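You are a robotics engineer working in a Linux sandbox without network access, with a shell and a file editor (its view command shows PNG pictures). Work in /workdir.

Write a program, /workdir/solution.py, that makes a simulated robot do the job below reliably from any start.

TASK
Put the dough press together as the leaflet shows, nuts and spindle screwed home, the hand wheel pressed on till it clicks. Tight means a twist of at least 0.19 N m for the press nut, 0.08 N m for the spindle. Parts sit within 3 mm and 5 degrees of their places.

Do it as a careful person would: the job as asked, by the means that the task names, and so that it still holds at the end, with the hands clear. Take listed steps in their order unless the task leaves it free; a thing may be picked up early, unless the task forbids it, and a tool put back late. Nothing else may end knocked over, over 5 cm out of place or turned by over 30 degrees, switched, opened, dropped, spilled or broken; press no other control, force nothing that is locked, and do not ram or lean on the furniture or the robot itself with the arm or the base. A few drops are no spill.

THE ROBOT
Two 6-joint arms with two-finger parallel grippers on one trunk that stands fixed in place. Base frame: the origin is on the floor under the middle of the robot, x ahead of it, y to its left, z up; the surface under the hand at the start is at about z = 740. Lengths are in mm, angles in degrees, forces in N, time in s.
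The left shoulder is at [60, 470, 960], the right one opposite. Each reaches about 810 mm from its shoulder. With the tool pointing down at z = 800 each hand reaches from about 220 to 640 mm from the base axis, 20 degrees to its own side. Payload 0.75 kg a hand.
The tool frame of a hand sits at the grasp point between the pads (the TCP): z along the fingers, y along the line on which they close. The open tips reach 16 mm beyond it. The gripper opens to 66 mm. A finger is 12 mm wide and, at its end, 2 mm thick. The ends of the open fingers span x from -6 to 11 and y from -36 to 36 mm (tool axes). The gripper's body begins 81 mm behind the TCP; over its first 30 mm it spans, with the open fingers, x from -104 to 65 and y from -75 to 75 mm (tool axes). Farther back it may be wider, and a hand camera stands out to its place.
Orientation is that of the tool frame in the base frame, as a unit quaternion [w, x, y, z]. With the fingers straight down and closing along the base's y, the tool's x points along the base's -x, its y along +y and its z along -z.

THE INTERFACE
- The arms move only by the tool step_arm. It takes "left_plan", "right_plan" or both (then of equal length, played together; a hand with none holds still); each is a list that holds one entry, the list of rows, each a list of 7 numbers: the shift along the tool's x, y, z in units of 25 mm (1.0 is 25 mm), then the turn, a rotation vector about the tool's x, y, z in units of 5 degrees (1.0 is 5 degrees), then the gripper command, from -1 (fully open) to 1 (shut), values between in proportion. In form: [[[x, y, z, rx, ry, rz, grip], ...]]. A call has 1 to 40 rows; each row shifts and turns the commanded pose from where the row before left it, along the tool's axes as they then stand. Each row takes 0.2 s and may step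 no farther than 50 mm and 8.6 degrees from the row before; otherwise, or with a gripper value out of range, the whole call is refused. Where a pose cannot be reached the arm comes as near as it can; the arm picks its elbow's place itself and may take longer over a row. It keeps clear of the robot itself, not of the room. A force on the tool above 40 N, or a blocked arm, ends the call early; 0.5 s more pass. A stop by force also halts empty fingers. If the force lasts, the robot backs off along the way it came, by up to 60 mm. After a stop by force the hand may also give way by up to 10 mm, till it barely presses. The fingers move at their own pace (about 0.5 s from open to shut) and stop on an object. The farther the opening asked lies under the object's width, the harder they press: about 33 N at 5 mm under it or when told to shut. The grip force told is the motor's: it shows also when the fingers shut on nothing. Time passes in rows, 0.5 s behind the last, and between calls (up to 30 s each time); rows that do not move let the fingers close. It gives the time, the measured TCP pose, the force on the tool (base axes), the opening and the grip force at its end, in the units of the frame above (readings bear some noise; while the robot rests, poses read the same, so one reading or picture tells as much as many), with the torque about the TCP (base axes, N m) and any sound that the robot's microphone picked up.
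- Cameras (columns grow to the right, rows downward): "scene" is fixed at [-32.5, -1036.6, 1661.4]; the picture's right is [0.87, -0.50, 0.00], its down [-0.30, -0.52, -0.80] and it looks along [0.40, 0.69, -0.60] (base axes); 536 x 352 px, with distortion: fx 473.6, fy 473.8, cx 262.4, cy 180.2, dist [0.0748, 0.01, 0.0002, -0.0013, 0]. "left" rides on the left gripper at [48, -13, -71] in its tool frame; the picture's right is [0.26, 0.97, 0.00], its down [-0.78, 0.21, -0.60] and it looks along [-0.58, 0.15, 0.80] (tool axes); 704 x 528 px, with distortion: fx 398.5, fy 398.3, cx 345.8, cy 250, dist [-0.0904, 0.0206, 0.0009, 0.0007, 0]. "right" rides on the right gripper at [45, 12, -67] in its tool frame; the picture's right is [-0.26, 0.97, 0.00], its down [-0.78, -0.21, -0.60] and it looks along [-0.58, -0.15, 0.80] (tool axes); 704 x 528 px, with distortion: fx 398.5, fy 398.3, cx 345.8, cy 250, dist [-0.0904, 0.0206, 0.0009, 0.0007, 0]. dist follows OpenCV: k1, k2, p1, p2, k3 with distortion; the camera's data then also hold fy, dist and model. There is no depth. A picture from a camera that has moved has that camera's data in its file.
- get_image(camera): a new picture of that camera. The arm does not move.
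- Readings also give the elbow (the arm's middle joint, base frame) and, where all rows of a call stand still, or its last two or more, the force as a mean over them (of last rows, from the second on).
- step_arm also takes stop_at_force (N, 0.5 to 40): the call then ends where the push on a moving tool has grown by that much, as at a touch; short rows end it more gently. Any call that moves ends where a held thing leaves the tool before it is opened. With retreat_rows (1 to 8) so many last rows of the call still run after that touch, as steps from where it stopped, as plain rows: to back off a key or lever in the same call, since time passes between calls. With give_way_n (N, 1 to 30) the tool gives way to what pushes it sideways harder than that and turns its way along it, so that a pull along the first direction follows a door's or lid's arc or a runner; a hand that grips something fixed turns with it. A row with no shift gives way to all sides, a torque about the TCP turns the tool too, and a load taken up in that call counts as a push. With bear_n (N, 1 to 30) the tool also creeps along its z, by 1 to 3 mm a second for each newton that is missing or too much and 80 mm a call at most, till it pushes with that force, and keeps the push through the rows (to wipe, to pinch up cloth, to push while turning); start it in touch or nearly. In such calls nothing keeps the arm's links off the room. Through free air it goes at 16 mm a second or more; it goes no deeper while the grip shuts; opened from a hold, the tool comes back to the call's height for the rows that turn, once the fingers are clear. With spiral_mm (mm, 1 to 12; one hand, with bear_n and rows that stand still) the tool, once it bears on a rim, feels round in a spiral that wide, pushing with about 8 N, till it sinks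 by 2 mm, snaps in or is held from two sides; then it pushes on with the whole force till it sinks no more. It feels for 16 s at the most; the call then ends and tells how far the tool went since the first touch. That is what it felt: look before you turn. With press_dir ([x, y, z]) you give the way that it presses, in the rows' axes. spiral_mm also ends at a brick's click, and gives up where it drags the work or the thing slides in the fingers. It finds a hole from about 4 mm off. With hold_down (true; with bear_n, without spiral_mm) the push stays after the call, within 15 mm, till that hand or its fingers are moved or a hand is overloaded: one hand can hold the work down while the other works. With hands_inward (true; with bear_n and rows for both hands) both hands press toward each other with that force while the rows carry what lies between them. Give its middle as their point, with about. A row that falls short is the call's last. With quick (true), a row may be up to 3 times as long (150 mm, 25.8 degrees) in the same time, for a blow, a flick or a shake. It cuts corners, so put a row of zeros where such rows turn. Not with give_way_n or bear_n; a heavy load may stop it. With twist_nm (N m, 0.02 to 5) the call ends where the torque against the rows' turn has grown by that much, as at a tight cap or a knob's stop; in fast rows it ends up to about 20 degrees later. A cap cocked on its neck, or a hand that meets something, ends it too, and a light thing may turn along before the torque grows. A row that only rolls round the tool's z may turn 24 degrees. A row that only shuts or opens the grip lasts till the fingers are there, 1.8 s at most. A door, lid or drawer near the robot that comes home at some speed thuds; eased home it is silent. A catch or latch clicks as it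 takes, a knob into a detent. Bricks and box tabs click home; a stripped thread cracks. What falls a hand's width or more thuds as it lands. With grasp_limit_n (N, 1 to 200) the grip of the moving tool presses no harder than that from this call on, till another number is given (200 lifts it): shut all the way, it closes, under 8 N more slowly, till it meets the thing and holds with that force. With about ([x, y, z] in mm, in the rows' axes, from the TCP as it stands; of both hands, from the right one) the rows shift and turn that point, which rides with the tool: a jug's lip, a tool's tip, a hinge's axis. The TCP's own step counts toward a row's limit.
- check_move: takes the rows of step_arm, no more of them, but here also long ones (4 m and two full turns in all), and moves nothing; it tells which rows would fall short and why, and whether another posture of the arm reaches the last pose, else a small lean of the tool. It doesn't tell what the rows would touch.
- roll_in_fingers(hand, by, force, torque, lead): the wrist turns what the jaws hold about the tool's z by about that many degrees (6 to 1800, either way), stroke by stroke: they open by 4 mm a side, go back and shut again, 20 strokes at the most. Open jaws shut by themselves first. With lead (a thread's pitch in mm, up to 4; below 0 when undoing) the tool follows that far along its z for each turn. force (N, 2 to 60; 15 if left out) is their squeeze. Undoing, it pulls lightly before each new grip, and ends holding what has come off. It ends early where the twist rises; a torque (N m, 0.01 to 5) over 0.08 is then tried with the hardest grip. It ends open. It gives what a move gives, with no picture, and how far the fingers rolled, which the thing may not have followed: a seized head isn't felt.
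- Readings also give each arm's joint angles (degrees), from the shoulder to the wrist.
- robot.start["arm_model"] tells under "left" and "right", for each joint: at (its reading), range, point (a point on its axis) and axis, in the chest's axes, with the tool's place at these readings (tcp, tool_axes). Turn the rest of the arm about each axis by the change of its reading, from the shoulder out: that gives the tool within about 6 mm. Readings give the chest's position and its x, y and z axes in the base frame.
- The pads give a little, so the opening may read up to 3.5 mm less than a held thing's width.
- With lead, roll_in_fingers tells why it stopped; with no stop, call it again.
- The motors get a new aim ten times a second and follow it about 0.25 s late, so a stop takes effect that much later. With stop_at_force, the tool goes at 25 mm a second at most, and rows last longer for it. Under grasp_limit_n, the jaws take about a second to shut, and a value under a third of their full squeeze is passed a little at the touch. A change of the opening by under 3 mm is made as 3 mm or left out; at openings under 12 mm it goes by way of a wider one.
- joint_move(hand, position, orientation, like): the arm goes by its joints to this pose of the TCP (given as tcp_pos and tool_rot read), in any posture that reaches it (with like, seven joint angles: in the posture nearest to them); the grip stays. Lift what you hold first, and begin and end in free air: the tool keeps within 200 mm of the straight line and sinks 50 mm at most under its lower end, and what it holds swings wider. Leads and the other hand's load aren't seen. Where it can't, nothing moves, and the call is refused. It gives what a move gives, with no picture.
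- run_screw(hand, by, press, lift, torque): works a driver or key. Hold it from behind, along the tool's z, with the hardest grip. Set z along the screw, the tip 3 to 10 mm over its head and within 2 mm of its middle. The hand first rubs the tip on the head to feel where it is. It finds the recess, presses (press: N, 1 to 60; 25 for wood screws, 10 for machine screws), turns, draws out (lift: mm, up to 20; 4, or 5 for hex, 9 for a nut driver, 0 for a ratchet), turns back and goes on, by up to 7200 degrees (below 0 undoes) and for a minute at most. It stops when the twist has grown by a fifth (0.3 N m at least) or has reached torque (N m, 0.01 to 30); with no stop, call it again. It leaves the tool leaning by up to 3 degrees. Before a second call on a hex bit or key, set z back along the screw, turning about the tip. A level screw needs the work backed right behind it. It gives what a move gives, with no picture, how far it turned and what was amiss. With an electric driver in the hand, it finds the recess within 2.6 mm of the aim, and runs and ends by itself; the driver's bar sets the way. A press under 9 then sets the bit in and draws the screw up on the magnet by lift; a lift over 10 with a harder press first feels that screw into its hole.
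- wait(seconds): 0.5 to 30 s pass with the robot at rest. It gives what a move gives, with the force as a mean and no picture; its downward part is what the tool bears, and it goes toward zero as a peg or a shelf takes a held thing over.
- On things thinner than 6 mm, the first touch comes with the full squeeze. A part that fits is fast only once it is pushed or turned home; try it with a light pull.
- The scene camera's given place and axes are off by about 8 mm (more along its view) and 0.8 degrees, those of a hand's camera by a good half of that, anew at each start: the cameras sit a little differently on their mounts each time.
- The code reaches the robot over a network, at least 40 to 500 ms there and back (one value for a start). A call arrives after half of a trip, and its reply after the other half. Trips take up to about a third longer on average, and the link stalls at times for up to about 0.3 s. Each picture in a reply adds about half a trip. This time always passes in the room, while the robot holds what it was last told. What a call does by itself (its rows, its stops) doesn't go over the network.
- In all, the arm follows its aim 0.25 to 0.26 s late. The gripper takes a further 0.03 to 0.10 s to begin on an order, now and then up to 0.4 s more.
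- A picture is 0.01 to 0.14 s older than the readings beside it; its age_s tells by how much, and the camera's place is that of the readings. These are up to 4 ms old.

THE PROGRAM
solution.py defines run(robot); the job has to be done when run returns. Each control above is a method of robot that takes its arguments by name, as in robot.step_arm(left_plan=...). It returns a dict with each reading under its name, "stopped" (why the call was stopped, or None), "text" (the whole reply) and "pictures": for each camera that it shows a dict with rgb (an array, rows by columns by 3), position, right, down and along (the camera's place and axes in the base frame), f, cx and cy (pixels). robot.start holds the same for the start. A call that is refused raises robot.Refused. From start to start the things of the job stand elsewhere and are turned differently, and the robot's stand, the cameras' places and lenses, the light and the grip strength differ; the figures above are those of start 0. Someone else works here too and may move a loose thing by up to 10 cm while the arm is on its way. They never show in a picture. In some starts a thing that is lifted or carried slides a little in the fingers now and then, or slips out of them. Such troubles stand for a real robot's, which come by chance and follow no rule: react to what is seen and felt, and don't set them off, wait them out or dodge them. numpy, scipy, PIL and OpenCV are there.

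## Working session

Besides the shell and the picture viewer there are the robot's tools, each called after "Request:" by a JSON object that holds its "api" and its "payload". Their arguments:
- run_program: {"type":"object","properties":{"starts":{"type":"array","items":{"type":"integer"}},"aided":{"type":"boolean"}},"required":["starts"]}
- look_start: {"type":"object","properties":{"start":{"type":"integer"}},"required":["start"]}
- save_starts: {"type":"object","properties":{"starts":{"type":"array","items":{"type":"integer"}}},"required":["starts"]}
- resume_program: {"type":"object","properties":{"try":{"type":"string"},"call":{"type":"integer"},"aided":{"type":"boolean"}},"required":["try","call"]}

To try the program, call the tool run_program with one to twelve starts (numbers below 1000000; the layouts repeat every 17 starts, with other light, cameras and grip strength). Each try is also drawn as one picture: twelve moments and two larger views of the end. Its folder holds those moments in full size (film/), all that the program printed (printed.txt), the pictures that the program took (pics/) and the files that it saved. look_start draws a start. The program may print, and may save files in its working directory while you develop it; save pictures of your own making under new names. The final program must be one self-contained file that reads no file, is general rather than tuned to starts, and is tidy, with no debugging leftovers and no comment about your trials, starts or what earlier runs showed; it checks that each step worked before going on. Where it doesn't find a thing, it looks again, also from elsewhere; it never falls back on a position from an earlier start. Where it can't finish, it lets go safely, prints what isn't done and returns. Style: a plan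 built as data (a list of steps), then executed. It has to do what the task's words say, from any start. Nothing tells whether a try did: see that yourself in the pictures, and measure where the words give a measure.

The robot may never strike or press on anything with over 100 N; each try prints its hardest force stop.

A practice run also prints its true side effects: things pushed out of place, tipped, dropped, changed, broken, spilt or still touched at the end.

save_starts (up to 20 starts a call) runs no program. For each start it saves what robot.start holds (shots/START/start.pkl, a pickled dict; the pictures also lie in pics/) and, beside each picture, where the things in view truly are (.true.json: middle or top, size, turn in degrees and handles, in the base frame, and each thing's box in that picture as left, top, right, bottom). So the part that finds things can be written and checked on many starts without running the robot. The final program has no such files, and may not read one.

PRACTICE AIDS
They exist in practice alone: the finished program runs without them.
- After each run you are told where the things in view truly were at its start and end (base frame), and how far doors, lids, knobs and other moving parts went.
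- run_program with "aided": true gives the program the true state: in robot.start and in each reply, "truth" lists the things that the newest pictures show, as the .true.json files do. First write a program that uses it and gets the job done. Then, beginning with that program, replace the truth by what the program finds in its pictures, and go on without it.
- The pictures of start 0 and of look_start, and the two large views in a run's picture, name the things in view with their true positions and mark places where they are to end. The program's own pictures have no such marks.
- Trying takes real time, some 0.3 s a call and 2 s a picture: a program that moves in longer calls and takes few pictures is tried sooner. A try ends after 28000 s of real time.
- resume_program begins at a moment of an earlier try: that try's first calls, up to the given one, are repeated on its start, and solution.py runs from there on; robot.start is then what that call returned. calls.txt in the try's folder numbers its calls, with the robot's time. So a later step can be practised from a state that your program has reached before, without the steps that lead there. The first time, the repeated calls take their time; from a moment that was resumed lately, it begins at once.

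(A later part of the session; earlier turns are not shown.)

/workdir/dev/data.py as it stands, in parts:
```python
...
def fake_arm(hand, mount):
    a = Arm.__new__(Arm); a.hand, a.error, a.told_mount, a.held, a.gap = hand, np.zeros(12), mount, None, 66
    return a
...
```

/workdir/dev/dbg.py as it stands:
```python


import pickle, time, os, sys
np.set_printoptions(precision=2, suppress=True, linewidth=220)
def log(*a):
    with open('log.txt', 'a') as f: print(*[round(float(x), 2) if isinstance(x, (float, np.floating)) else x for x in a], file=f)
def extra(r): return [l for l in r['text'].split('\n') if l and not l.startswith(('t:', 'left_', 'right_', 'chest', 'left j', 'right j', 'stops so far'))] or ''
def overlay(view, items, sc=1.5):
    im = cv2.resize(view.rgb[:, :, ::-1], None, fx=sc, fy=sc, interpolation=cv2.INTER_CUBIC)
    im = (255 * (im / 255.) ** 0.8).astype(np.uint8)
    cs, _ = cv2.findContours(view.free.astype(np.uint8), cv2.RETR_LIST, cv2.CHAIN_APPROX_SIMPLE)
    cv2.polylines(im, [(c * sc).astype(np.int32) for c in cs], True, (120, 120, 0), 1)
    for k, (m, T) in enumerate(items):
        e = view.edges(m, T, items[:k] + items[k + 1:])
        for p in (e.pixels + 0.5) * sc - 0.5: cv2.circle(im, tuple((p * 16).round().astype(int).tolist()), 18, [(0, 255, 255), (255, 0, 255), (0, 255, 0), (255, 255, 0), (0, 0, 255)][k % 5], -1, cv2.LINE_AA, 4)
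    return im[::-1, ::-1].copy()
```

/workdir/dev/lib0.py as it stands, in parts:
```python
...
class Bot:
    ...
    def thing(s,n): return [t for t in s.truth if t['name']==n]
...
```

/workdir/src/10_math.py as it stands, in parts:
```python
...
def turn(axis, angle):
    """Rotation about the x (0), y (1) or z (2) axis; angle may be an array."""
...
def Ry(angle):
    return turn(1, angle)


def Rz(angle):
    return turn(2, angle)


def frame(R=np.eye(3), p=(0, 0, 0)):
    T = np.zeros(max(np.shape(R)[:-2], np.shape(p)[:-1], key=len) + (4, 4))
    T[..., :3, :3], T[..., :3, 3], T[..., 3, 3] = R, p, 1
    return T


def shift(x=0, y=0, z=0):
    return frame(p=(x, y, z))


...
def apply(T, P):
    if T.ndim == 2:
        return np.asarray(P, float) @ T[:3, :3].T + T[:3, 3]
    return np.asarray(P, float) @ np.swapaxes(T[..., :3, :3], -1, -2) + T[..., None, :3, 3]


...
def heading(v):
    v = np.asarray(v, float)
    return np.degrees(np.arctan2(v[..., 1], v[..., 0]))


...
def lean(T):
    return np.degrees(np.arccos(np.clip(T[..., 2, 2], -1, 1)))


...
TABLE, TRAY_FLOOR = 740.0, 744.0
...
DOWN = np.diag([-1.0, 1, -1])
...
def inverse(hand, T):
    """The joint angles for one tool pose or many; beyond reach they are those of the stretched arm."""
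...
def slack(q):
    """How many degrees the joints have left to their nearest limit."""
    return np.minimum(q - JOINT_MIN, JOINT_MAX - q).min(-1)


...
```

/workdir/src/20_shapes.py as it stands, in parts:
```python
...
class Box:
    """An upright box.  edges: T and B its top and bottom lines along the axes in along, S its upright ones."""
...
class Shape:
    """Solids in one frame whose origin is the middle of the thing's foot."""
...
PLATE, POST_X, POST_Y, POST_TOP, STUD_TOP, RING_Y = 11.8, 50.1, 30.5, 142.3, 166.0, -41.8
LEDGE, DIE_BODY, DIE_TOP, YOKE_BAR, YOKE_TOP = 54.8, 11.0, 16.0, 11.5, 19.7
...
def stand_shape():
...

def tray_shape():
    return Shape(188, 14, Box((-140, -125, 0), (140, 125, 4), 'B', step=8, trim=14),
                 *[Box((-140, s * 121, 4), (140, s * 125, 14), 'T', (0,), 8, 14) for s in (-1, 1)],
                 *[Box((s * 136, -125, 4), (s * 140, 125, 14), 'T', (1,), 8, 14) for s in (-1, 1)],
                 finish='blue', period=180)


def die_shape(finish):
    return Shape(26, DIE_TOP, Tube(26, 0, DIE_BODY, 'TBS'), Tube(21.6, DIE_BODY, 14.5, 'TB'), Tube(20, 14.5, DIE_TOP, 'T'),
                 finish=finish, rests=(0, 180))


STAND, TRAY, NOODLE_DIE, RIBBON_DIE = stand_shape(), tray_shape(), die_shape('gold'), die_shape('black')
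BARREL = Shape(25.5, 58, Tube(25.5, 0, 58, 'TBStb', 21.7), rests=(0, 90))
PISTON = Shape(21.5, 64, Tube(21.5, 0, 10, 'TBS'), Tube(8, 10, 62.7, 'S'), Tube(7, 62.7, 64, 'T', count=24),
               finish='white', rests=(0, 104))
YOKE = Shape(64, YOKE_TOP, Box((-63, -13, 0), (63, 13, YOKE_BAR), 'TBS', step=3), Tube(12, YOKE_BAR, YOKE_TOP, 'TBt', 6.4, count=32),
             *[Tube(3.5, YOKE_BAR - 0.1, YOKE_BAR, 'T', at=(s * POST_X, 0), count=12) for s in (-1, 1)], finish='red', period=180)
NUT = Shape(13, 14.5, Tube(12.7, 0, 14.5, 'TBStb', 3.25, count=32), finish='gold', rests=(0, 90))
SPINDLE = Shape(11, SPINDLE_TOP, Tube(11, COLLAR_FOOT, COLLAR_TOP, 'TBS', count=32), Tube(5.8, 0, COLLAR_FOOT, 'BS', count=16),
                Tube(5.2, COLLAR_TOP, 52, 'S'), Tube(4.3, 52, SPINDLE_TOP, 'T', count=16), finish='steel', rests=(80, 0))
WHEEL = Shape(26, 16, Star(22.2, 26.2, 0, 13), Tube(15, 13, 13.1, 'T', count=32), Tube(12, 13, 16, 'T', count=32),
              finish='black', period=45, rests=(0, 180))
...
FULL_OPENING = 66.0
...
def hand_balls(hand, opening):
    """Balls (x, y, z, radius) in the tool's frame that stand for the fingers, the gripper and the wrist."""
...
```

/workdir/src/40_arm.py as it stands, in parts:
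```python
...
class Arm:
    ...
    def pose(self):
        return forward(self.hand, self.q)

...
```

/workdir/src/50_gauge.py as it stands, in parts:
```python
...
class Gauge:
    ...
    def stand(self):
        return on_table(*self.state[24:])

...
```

View /workdir/dev/v.jpg

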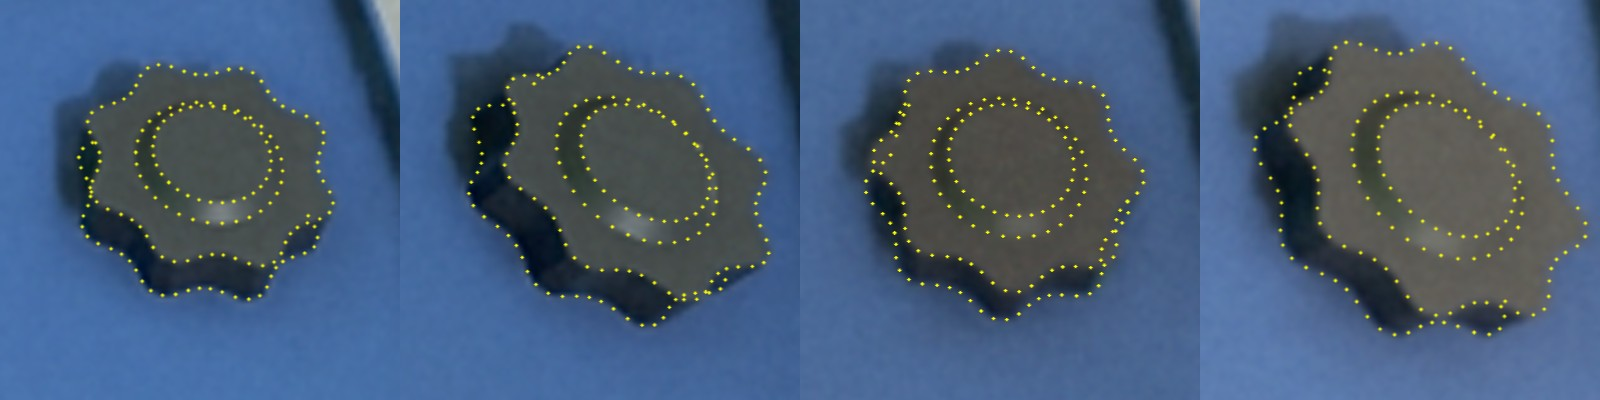

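```bash
cd /workdir; sed -i "s/(ROBOT_FRONT, 700, ROBOT_TOP - TABLE)))/(ROBOT_FRONT, 700, ROBOT_TOP - TABLE), 'T', step=100))/" src/60_bench.py; cd dev; python t2.py | tail -19 | cut -d'[' -f3 | tr '\n' ' '; echo; python t8.py
```

```text
-1.9  -1.88  0.21]   2.86 -0.73 -0.12]  2.76 4.02 0.59]  0.7  0.28 0.36]   2.24 -0.29 -0.25]   0.45 -3.25 -0.43]  5.22 6.13 0.54]   0.64  0.89 -0.17]  3.17 8.54 0.41]  -2.29 -3.1  -0.69]   4.04 -1.17  0.17]  1.81 0.65 0.14]  -1.71  3.15 -0.06]  2.09 6.05 0.41]   6.39 10.9   1.78]  -2.68  0.71  0.36]  -0.5  -0.6  -0.13]    
17 1 3 3 1 2 2 3 2 2 3 2 (1) socket [ 1. 63.  1.] 15.7
18 4 6 4 4 5 5 1 3 4 2 5 (-6) socket [ 1. 57. -0.] 16.2
19 5 3 2 4 4 9 8 8 7 7 8 (3) socket [-1. 62.  1.] 15.6
20 4 1 1 4 1 5 2 3 4 1 5 (6) socket [-0. 57. -1.] 17.2
21 2 3 3 5 3 4 3 3 4 3 6 (1) socket [ 1. 62. -1.] 19.8
22 3 2 2 4 5 4 4 4 5 3 6 (-58) socket [ 1. 60.  0.] 16.6
23 6 6 4 8 10 10 12 11 10 7 12 (-3) socket [ 0. 62. -0.] 14.3
24 7 3 4 3 9 3 3 3 2 2 4 (-73) socket [ 0. 61.  2.] 20.0
25 18 6 8 8 8 7 14 16 11 12 12 (2) socket [ 6. 62. -2.] 20.1
26 5 2 2 3 6 4 9 6 5 4 7 (1) socket [-0. 58.  1.] 18.3
27 6 3 4 6 5 4 3 2 4 2 6 (6) socket [-0. 61. -0.] 19.0
28 2 1 3 8 3 11 7 7 5 3 9 (-3) socket [-4. 57.  5.] 19.2
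29 12 3 4 3 5 3 2 2 3 3 5 (-2) socket [ 4. 62. -0.] 15.6
30 6 6 5 7 8 8 9 8 8 7 10 (2) socket [ 1. 60.  0.] 14.8
31 13 9 14 9 12 19 16 16 13 12 15 (-3) socket [-2. 59. -0.] 11.6
32 8 5 5 5 4 4 1 2 2 2 391 (157) socket [-4. 59.  4.] 15.1
33 6 2 2 4 2 2 2 2 1 1 1 (-0) socket [ 1. 61. -0.] 20.4
```

View /workdir/dev/v.jpg

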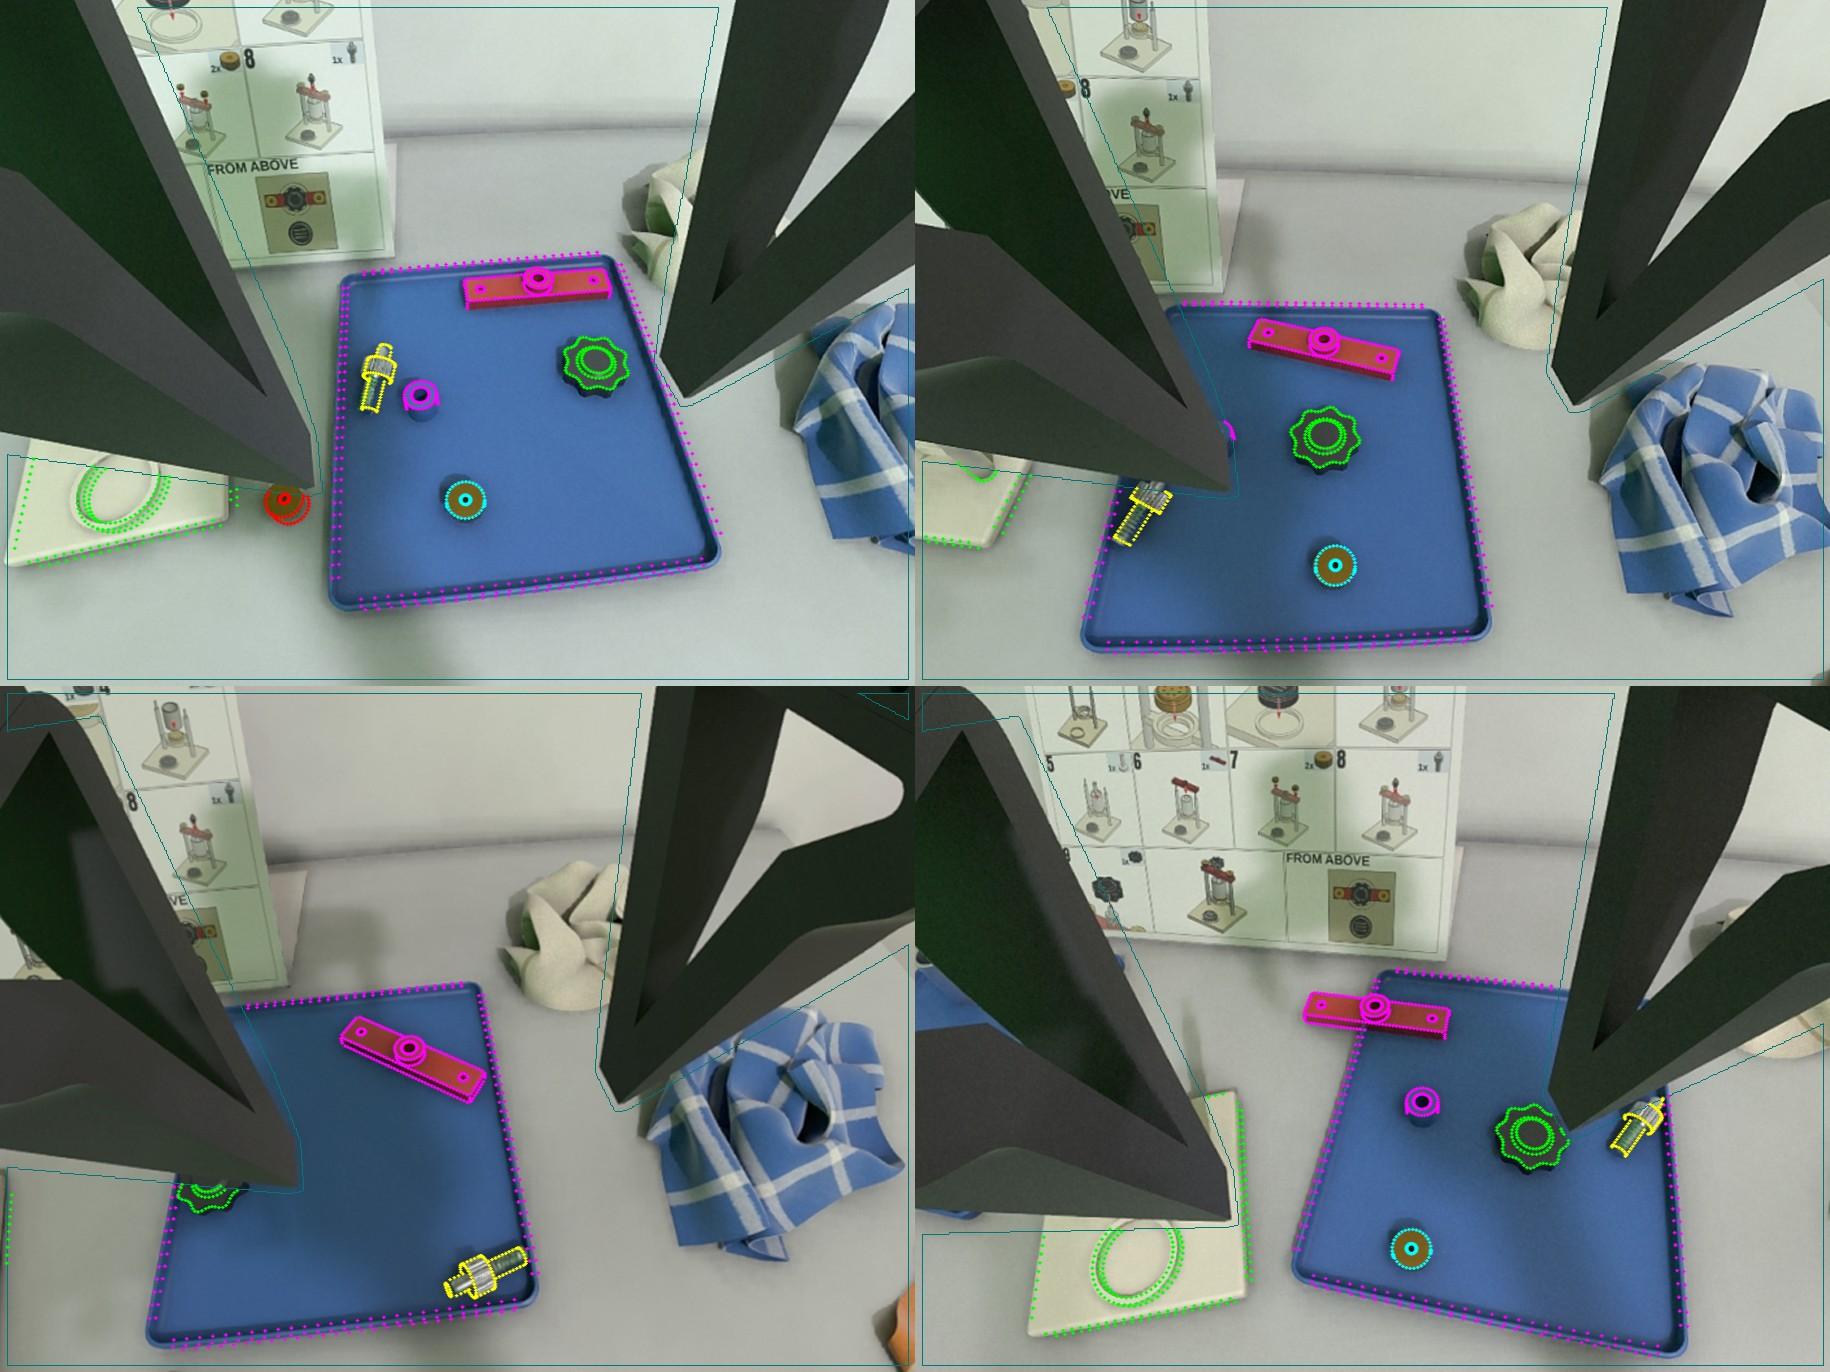

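```bash
cd /workdir; python - <<'EOF'
s=open('src/55_things.py').read()
a=s.index("Hold = namedtuple"); b=s.index("class Thing:")
s=s[:a]+'''
# A place for the pads: the part's width there, the height on the part, the point (x, z) of the pads that goes
# to that height, and the tool's tilts and turns against the part's axis that will do.
Hold = namedtuple('Hold', 'width height pad tilts turns', defaults=[np.arange(-40, 41, 5), np.arange(0, 360, 15)])


'''+s[b:]
s=s.replace('''def judge(''','''def parts():
    """The parts of the press, the easiest to tell first."""
    die, wide = Hold(52, 8.5, (3.5, 12)), np.arange(-70, 71, 5)
    return [Thing('noodle die', NOODLE_DIE, 'left', die), Thing('ribbon die', RIBBON_DIE, 'left', die),
            Thing('piston', PISTON, 'left', Hold(16, 56, (3.5, 8), wide)),
            Thing('barrel', BARREL, 'left', Hold(51, 40, (3, 5), wide), least=0.6),
            Thing('yoke', YOKE, 'right', Hold(26, 7.5, (3.5, 11), turns=np.array([0, 180])), Hold(24, 17, (3.5, 12.5))),
            Thing('hand wheel', WHEEL, 'right', Hold(48, 7.5, (3.5, 11), turns=np.arange(22.5, 360, 45))),
            *[Thing(name, NUT, 'right', Hold(25.4, 8, (0, 10.5), np.zeros(1)), Hold(25.4, 8, (3.5, 11)))
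              for name in ('first nut', 'second nut')],
            Thing('spindle', SPINDLE, 'right', Hold(22, 33.5, (0, 10), np.zeros(1)),
                  Hold(22, 33, (3, 9), np.arange(-85, 86, 5), np.array([0, 180])), least=0.38)]


def judge(''')
open('src/55_things.py','w').write(s)
s=open('src/20_shapes.py').read()
a=s.index("def tray_shape"); b=s.index("def die_shape")
s=s[:a]+'''RIMS = [Box((-140, s * 121, 4), (140, s * 125, 14), 'T', (0,), 8, 14) for s in (-1, 1)]
RIMS += [Box((s * 136, -125, 4), (s * 140, 125, 14), 'T', (1,), 8, 14) for s in (-1, 1)]
TRAY = Shape(188, 14, Box((-140, -125, 0), (140, 125, 4), 'B', step=8, trim=14), *RIMS, finish='blue', period=180)
TRAY_RIM = Shape(188, 14, *RIMS)


'''+s[b:]
s=s.replace("STAND, TRAY, NOODLE_DIE, RIBBON_DIE = stand_shape(), tray_shape(), ","STAND, NOODLE_DIE, RIBBON_DIE = stand_shape(), ")
open('src/20_shapes.py','w').write(s)
s=open('src/60_bench.py').read()
s=s.replace("found = [(thing.shape, thing.pose) for thing in self.things\n                 if","found = [(TRAY_RIM if thing.shape is TRAY else thing.shape, thing.pose) for thing in self.things\n                 if")
s=s.replace("if shape is not TRAY:","if shape is not TRAY_RIM:")
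s=s.replace("def clearance(self, tools, balls, solids):","def clearance(self, tools, balls, solids, floor=TABLE):").replace("room = np.minimum(P[..., 2] - TABLE,","room = np.minimum(P[..., 2] - floor,")
open('src/60_bench.py','w').write(s)
EOF
cat > src/65_grips.py <<'EOF'


# ---------------------------------------------------------------- choosing grips

Grip = namedtuple('Grip', 'score arm hold tool')
NONE, MARGIN = -100.0, 10
ANY_TURN = np.arange(0, 360, 15)


def grips(hold, turns):
    """The tool's poses in the part's frame, by tilt and turn."""
    return frame(Rz(turns)[None] @ Ry(hold.tilts)[:, None] @ DOWN, (0, 0, hold.height)) @ shift(-hold.pad[0], 0, -hold.pad[1])


def rate(bench, arm, tools, hold, solids, floor=None):
    """How good each of the tool's poses is to come down on; floor is given where a part is taken up."""
    balls = hand_balls(arm.hand, min(hold.width + MARGIN, FULL_OPENING))
    balls, floor = (balls[balls[:, 2] < 8], TABLE - 5) if floor is None else (balls, floor - 4)
    q = inverse(arm.hand, tools)
    joints = np.minimum(slack(q), slack(inverse(arm.hand, shift(z=35) @ tools)))
    ok, score = (joints > 1.5) & (lean(tools) > 105), np.full(tools.shape[:-2], NONE)
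    if ok.any():
        room = np.min([bench.clearance(shift(z=rise) @ tools[ok], balls, solids, floor) for rise in (0, 25, 55)], 0)
        body = (apply(tools[ok], balls[-14:, :3])[..., 2] - balls[-14:, 3]).min(1) - floor - 7
        room = np.minimum(room, body)
        worth = 0.3 * np.minimum(joints[ok], 10) + 0.8 * np.minimum(room, 8) - 0.04 * (180 - lean(tools[ok])) - 0.012 * abs(q[ok, 5])
        score[ok] = np.where(room > 0.5, worth, NONE)
    return score


def lying(part):
    """The part's pose, turned about its own axis so that its y axis is level if it is round."""
    if part.shape.period or lean(part.pose) % 170 < 10:
        return part.pose
    return part.pose @ frame(Rz(heading(-part.pose[2, :2])))


def best_grip(bench, part, pose, goal, turns, holds, arms, stand=None):
    """The best way to take the part at pose such that it can be put at goal, turned by one of turns."""
    best, solids = Grip(NONE, None, None, None), bench.solids(part, stand)
    floor = apply(pose, part.shape.rim)[:, 2].min()
    for arm in arms:
        for hold in holds:
            tools = grips(hold, hold.turns)
            taking = rate(bench, arm, pose @ tools, hold, solids, floor)
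            if taking.max() == NONE:
                continue
            ends, which = np.unique((hold.turns[:, None] + turns) % 360, return_inverse=True)
            putting = rate(bench, arm, goal @ grips(hold, ends), hold, solids)[:, which.reshape(len(hold.turns), -1)].max(2)
            score = np.where(np.minimum(taking, putting) > NONE, taking + putting - 2 * part.holds.index(hold), NONE)
            if score.max() > best.score:
                best = Grip(score.max(), arm, hold, tools[np.unravel_index(score.argmax(), score.shape)])
    return best
EOF
sed -i 's/part.holds.index(hold)/(hold is not part.holds[0])/' src/65_grips.py
cat > dev/t9.py <<'EOF'
from data import *
G=Bench.find.__globals__; G['Arm']=lambda robot,h: fake_arm(h,np.eye(4))
b=Bench(None); b.stand_found=True
A=(0,POST_Y); DT=LEDGE+DIE_BODY; YK=POST_TOP
SEATS=[('noodle die',shift(*A,LEDGE),'left',0),('ribbon die',shift(0,RING_Y,PLATE),'left',0),('ribbon die',shift(0,RING_Y,PLATE),'right',0),('barrel',shift(*A,DT),'left',0),('piston',shift(*A,LEDGE+DIE_TOP+4),'left',0),('yoke',shift(*A,YK),'right',0),
 ('first nut',shift(POST_X,POST_Y,YK+YOKE_BAR),'right',0),('second nut',shift(-POST_X,POST_Y,YK+YOKE_BAR),'right',0),('spindle',shift(*A,YK+YOKE_TOP),'right',1),('spindle',shift(*A,YK+YOKE_TOP),'right',0),('hand wheel',shift(*A,YK+YOKE_TOP+14),'right',0)]
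for C in [(320,-35),(345,-70),(300,10)]:
  print(C)
  for yaw in range(0,360,30):
    b.gauge.state[24:]=[*(np.array(C)-Rz(yaw)[:2,:2]@A),yaw]
    for p in b.parts.values(): p.seat=None
    out=[]
    for n,seat,h,k in SEATS:
        p=b.parts[n]; hold=p.holds[k]; turns=hold.turns if n=='yoke' else ANY_TURN
        sc=rate(b,b.arms[h],b.gauge.stand@seat@grips(hold,turns),hold,b.solids(p)); ok=hold.tilts[sc.max(1)>NONE]; p.seat=seat
        out.append('%s %4.1f[%3d,%3d]'%(n[:3],sc.max(),ok.min(),ok.max()) if len(ok) and len(hold.tilts)>1 else '%s %4.1f'%(n[:3],sc.max()) if len(ok) else n[:3]+'  --          '[:14 if len(hold.tilts)>1 else 5])
    print('%3d'%yaw,*out)
EOF
cd dev; python t9.py
```

```text
(320, -35)
  0 noo  8.1[-10, 40] rib  4.3[-20, 20] rib  8.2[-40, 40] bar  9.0[-70, 65] pis  8.8[-65, 60] yok  8.7[-40, 40] fir  9.3 sec  9.3 spi  9.4[-75, 75] spi  9.4 han  9.4[-40, 40]
 30 noo  8.4[-10,  0] rib  3.0[-20,-20] rib  7.8[-40, 40] bar  8.7[-70, 70] pis  8.8[-65, 60] yok  9.1[-40, 40] fir  9.4 sec  9.4 spi  9.4[-75, 75] spi  9.4 han  9.4[-40, 40]
 60 noo  8.8[-10,  0] rib  5.1[-20, 20] rib  8.0[-40, 40] bar  9.1[-70, 70] pis  8.8[-65, 60] yok  9.4[-35, 15] fir  9.4 sec  9.4 spi  9.4[-75, 75] spi  9.4 han  9.4[-40, 40]
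 90 noo  9.1[-10,  0] rib  5.8[-40, 40] rib  8.3[-40, 40] bar  9.4[-70, 70] pis  8.8[-65, 60] yok  9.0[-40, 40] fir  9.4 sec  9.4 spi  9.4[-75, 75] spi  9.4 han  9.4[-40, 40]
120 noo  8.7[-10, 40] rib  7.5[-40, 40] rib  8.1[-40, 40] bar  9.4[-70, 65] pis  8.8[-65, 60] yok  8.7[-40, 40] fir  9.4 sec  9.3 spi  9.4[-75, 75] spi  9.4 han  9.4[-40, 40]
150 noo  8.3[-10, 40] rib  7.8[-40, 40] rib  8.0[-20,  0] bar  9.4[-70, 70] pis  8.8[-65, 60] yok  8.3[-40, 40] fir  9.3 sec  9.3 spi  9.4[-75, 75] spi  9.4 han  9.4[-40, 40]
180 noo  8.1[-10, 40] rib  8.2[-40, 40] rib  8.1[-40, 20] bar  9.0[-70, 65] pis  8.8[-65, 60] yok  8.7[-40, 40] fir  9.3 sec  9.3 spi  9.4[-75, 75] spi  9.4 han  9.4[-40, 40]
210 noo  8.4[-10,  0] rib  8.5[-40, 40] rib  8.3[-35, 20] bar  8.7[-70, 70] pis  8.8[-65, 60] yok  9.1[-40, 40] fir  9.4 sec  9.4 spi  9.4[-75, 75] spi  9.4 han  9.4[-40, 40]
240 noo  8.8[-10,  0] rib  8.1[-40, 40] rib  8.0[-20, 20] bar  9.1[-70, 70] pis  8.8[-65, 60] yok  9.4[-35, 15] fir  9.4 sec  9.4 spi  9.4[-75, 75] spi  9.4 han  9.4[-40, 40]
270 noo  9.1[-10,  0] rib  7.6[-20, 20] rib  7.6[-20, 20] bar  9.4[-70, 70] pis  8.8[-65, 60] yok  9.0[-40, 40] fir  9.4 sec  9.4 spi  9.4[-75, 75] spi  9.4 han  9.4[-40, 40]
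300 noo  8.7[-10, 40] rib  7.2[-20, 20] rib  8.2[-40, 40] bar  9.4[-70, 65] pis  8.8[-65, 60] yok  8.7[-40, 40] fir  9.3 sec  9.4 spi  9.4[-75, 75] spi  9.4 han  9.4[-40, 40]
330 noo  8.3[-10, 40] rib  4.6[-20, 20] rib  8.6[-40, 40] bar  9.4[-70, 70] pis  8.8[-65, 60] yok  8.3[-40, 40] fir  9.3 sec  9.3 spi  9.4[-75, 75] spi  9.4 han  9.4[-40, 40]
(345, -70)
  0 noo  2.0[ 35, 40] rib  --           rib  8.1[-40, 40] bar  8.4[-70, 70] pis  7.5[-65, 60] yok  8.7[-40, 40] fir  9.3 sec  9.4 spi  9.3[-75, 75] spi  9.3 han  9.3[-40, 40]
 30 noo  --           rib  --           rib  7.7[-40, 40] bar  7.4[-70, 70] pis  7.5[-65, 60] yok  9.1[-40, 40] fir  9.3 sec  9.4 spi  9.3[-75, 75] spi  9.3 han  9.3[-40, 40]
 60 noo  7.5[-10, 35] rib  --           rib  8.0[-40, 40] bar  8.4[-70, 70] pis  7.5[-65, 60] yok  9.3[-35, 35] fir  9.3 sec  9.3 spi  9.3[-75, 75] spi  9.3 han  9.3[-40, 40]
 90 noo  8.2[-10,-10] rib  0.5[-40, 40] rib  8.4[-40, 40] bar  8.9[-70, 70] pis  7.5[-65, 60] yok  9.0[-40, 40] fir  9.4 sec  9.3 spi  9.3[-75, 75] spi  9.3 han  9.3[-40, 40]
120 noo  7.3[-10,-10] rib  4.7[-40, 40] rib  8.5[-40, 40] bar  8.6[-70, 70] pis  7.5[-65, 60] yok  8.6[-40, 40] fir  9.4 sec  9.4 spi  9.3[-75, 75] spi  9.3 han  9.3[-40, 40]
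150 noo  5.1[-10, 40] rib  6.8[-40, 40] rib  8.2[-20,  5] bar  8.9[-70, 70] pis  7.5[-65, 60] yok  8.4[-40, 40] fir  9.4 sec  9.4 spi  9.3[-75, 75] spi  9.3 han  9.3[-40, 40]
180 noo  2.0[ 35, 40] rib  8.2[-40, 40] rib  8.6[-40, 30] bar  8.4[-70, 70] pis  7.5[-65, 60] yok  8.7[-40, 40] fir  9.4 sec  9.3 spi  9.3[-75, 75] spi  9.3 han  9.3[-40, 40]
210 noo  --           rib  8.6[-40, 40] rib  8.2[-40, 25] bar  7.4[-70, 70] pis  7.5[-65, 60] yok  9.1[-40, 40] fir  9.4 sec  9.3 spi  9.3[-75, 75] spi  9.3 han  9.3[-40, 40]
240 noo  7.5[-10, 35] rib  8.2[-40, 40] rib  7.9[-35, 30] bar  8.4[-70, 70] pis  7.5[-65, 60] yok  9.3[-35, 35] fir  9.3 sec  9.3 spi  9.3[-75, 75] spi  9.3 han  9.3[-40, 40]
270 noo  8.2[-10,-10] rib  6.4[-25, 15] rib  7.8[-30, 20] bar  8.9[-70, 70] pis  7.5[-65, 60] yok  9.0[-40, 40] fir  9.3 sec  9.4 spi  9.3[-75, 75] spi  9.3 han  9.3[-40, 40]
300 noo  7.3[-10,-10] rib  3.0[-25,-20] rib  8.2[-40, 40] bar  8.6[-70, 70] pis  7.5[-65, 60] yok  8.6[-40, 40] fir  9.4 sec  9.4 spi  9.3[-75, 75] spi  9.3 han  9.3[-40, 40]
330 noo  5.1[-10, 40] rib  --           rib  8.5[-40, 40] bar  8.9[-70, 70] pis  7.5[-65, 60] yok  8.4[-40, 40] fir  9.4 sec  9.4 spi  9.3[-75, 75] spi  9.3 han  9.3[-40, 40]
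(300, 10)
  0 noo  8.0[-10, 40] rib  7.6[-20, 20] rib  8.2[-40, 40] bar  9.0[-70, 70] pis  9.1[-65, 60] yok  8.6[-40, 40] fir  9.2 sec  9.3 spi  9.4[-75, 75] spi  9.4 han  9.4[-40, 40]
 30 noo  8.4[-10,  0] rib  7.6[-20, -5] rib  7.8[-40, 40] bar  8.7[-70, 70] pis  9.1[-65, 60] yok  9.0[-40, 40] fir  --  sec  9.3 spi  9.4[-75, 75] spi  9.4 han  9.4[-40, 40]
 60 noo  8.8[-10,  0] rib  7.8[-40, 40] rib  7.9[-40, 40] bar  9.1[-70, 70] pis  9.1[-65, 60] yok  9.4[-40,  5] fir  --  sec  9.4 spi  9.4[-75, 75] spi  9.4 han  9.4[-40, 40]
 90 noo  9.1[-10, 35] rib  8.3[-40, 40] rib  7.8[-40, 40] bar  9.4[-70, 70] pis  9.1[-65, 60] yok  9.1[-40, 40] fir  --  sec  9.4 spi  9.4[-75, 75] spi  9.4 han  9.4[-40, 40]
120 noo  8.7[-10, 40] rib  7.9[-40, 40] rib  7.0[-20, 20] bar  9.4[-70, 70] pis  9.1[-65, 60] yok  8.7[-40, 40] fir  7.8 sec  9.4 spi  9.4[-75, 75] spi  9.4 han  9.4[-40, 40]
150 noo  8.3[-10, 40] rib  7.8[-40, 40] rib  7.0[-20,-10] bar  9.4[-70, 70] pis  9.1[-65, 60] yok  8.4[-40, 40] fir  9.3 sec  9.4 spi  9.4[-75, 75] spi  9.4 han  9.4[-40, 40]
180 noo  8.0[-10, 40] rib  8.2[-40, 40] rib  6.6[-20, 20] bar  9.0[-70, 70] pis  9.1[-65, 60] yok  8.6[-40, 40] fir  9.3 sec  9.2 spi  9.4[-75, 75] spi  9.4 han  9.4[-40, 40]
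210 noo  8.4[-10,  0] rib  8.6[-40, 40] rib  7.6[-20, 20] bar  8.7[-70, 70] pis  9.1[-65, 60] yok  9.0[-40, 40] fir  9.3 sec  --  spi  9.4[-75, 75] spi  9.4 han  9.4[-40, 40]
240 noo  8.8[-10,  0] rib  7.7[-20, 20] rib  7.5[-20, 20] bar  9.1[-70, 70] pis  9.1[-65, 60] yok  9.4[-40,  5] fir  9.4 sec  --  spi  9.4[-75, 75] spi  9.4 han  9.4[-40, 40]
270 noo  9.1[-10, 35] rib  7.3[-20, 20] rib  7.3[-20, 20] bar  9.4[-70, 70] pis  9.1[-65, 60] yok  9.1[-40, 40] fir  9.4 sec  --  spi  9.4[-75, 75] spi  9.4 han  9.4[-40, 40]
300 noo  8.7[-10, 40] rib  7.5[-20, 20] rib  7.7[-20, 20] bar  9.4[-70, 70] pis  9.1[-65, 60] yok  8.7[-40, 40] fir  9.4 sec  7.8 spi  9.4[-75, 75] spi  9.4 han  9.4[-40, 40]
330 noo  8.3[-10, 40] rib  8.2[-20, 20] rib  8.5[-40, 40] bar  9.4[-70, 70] pis  9.1[-65, 60] yok  8.4[-40, 40] fir  9.4 sec  9.3 spi  9.4[-75, 75] spi  9.4 han  9.4[-40, 40]
```

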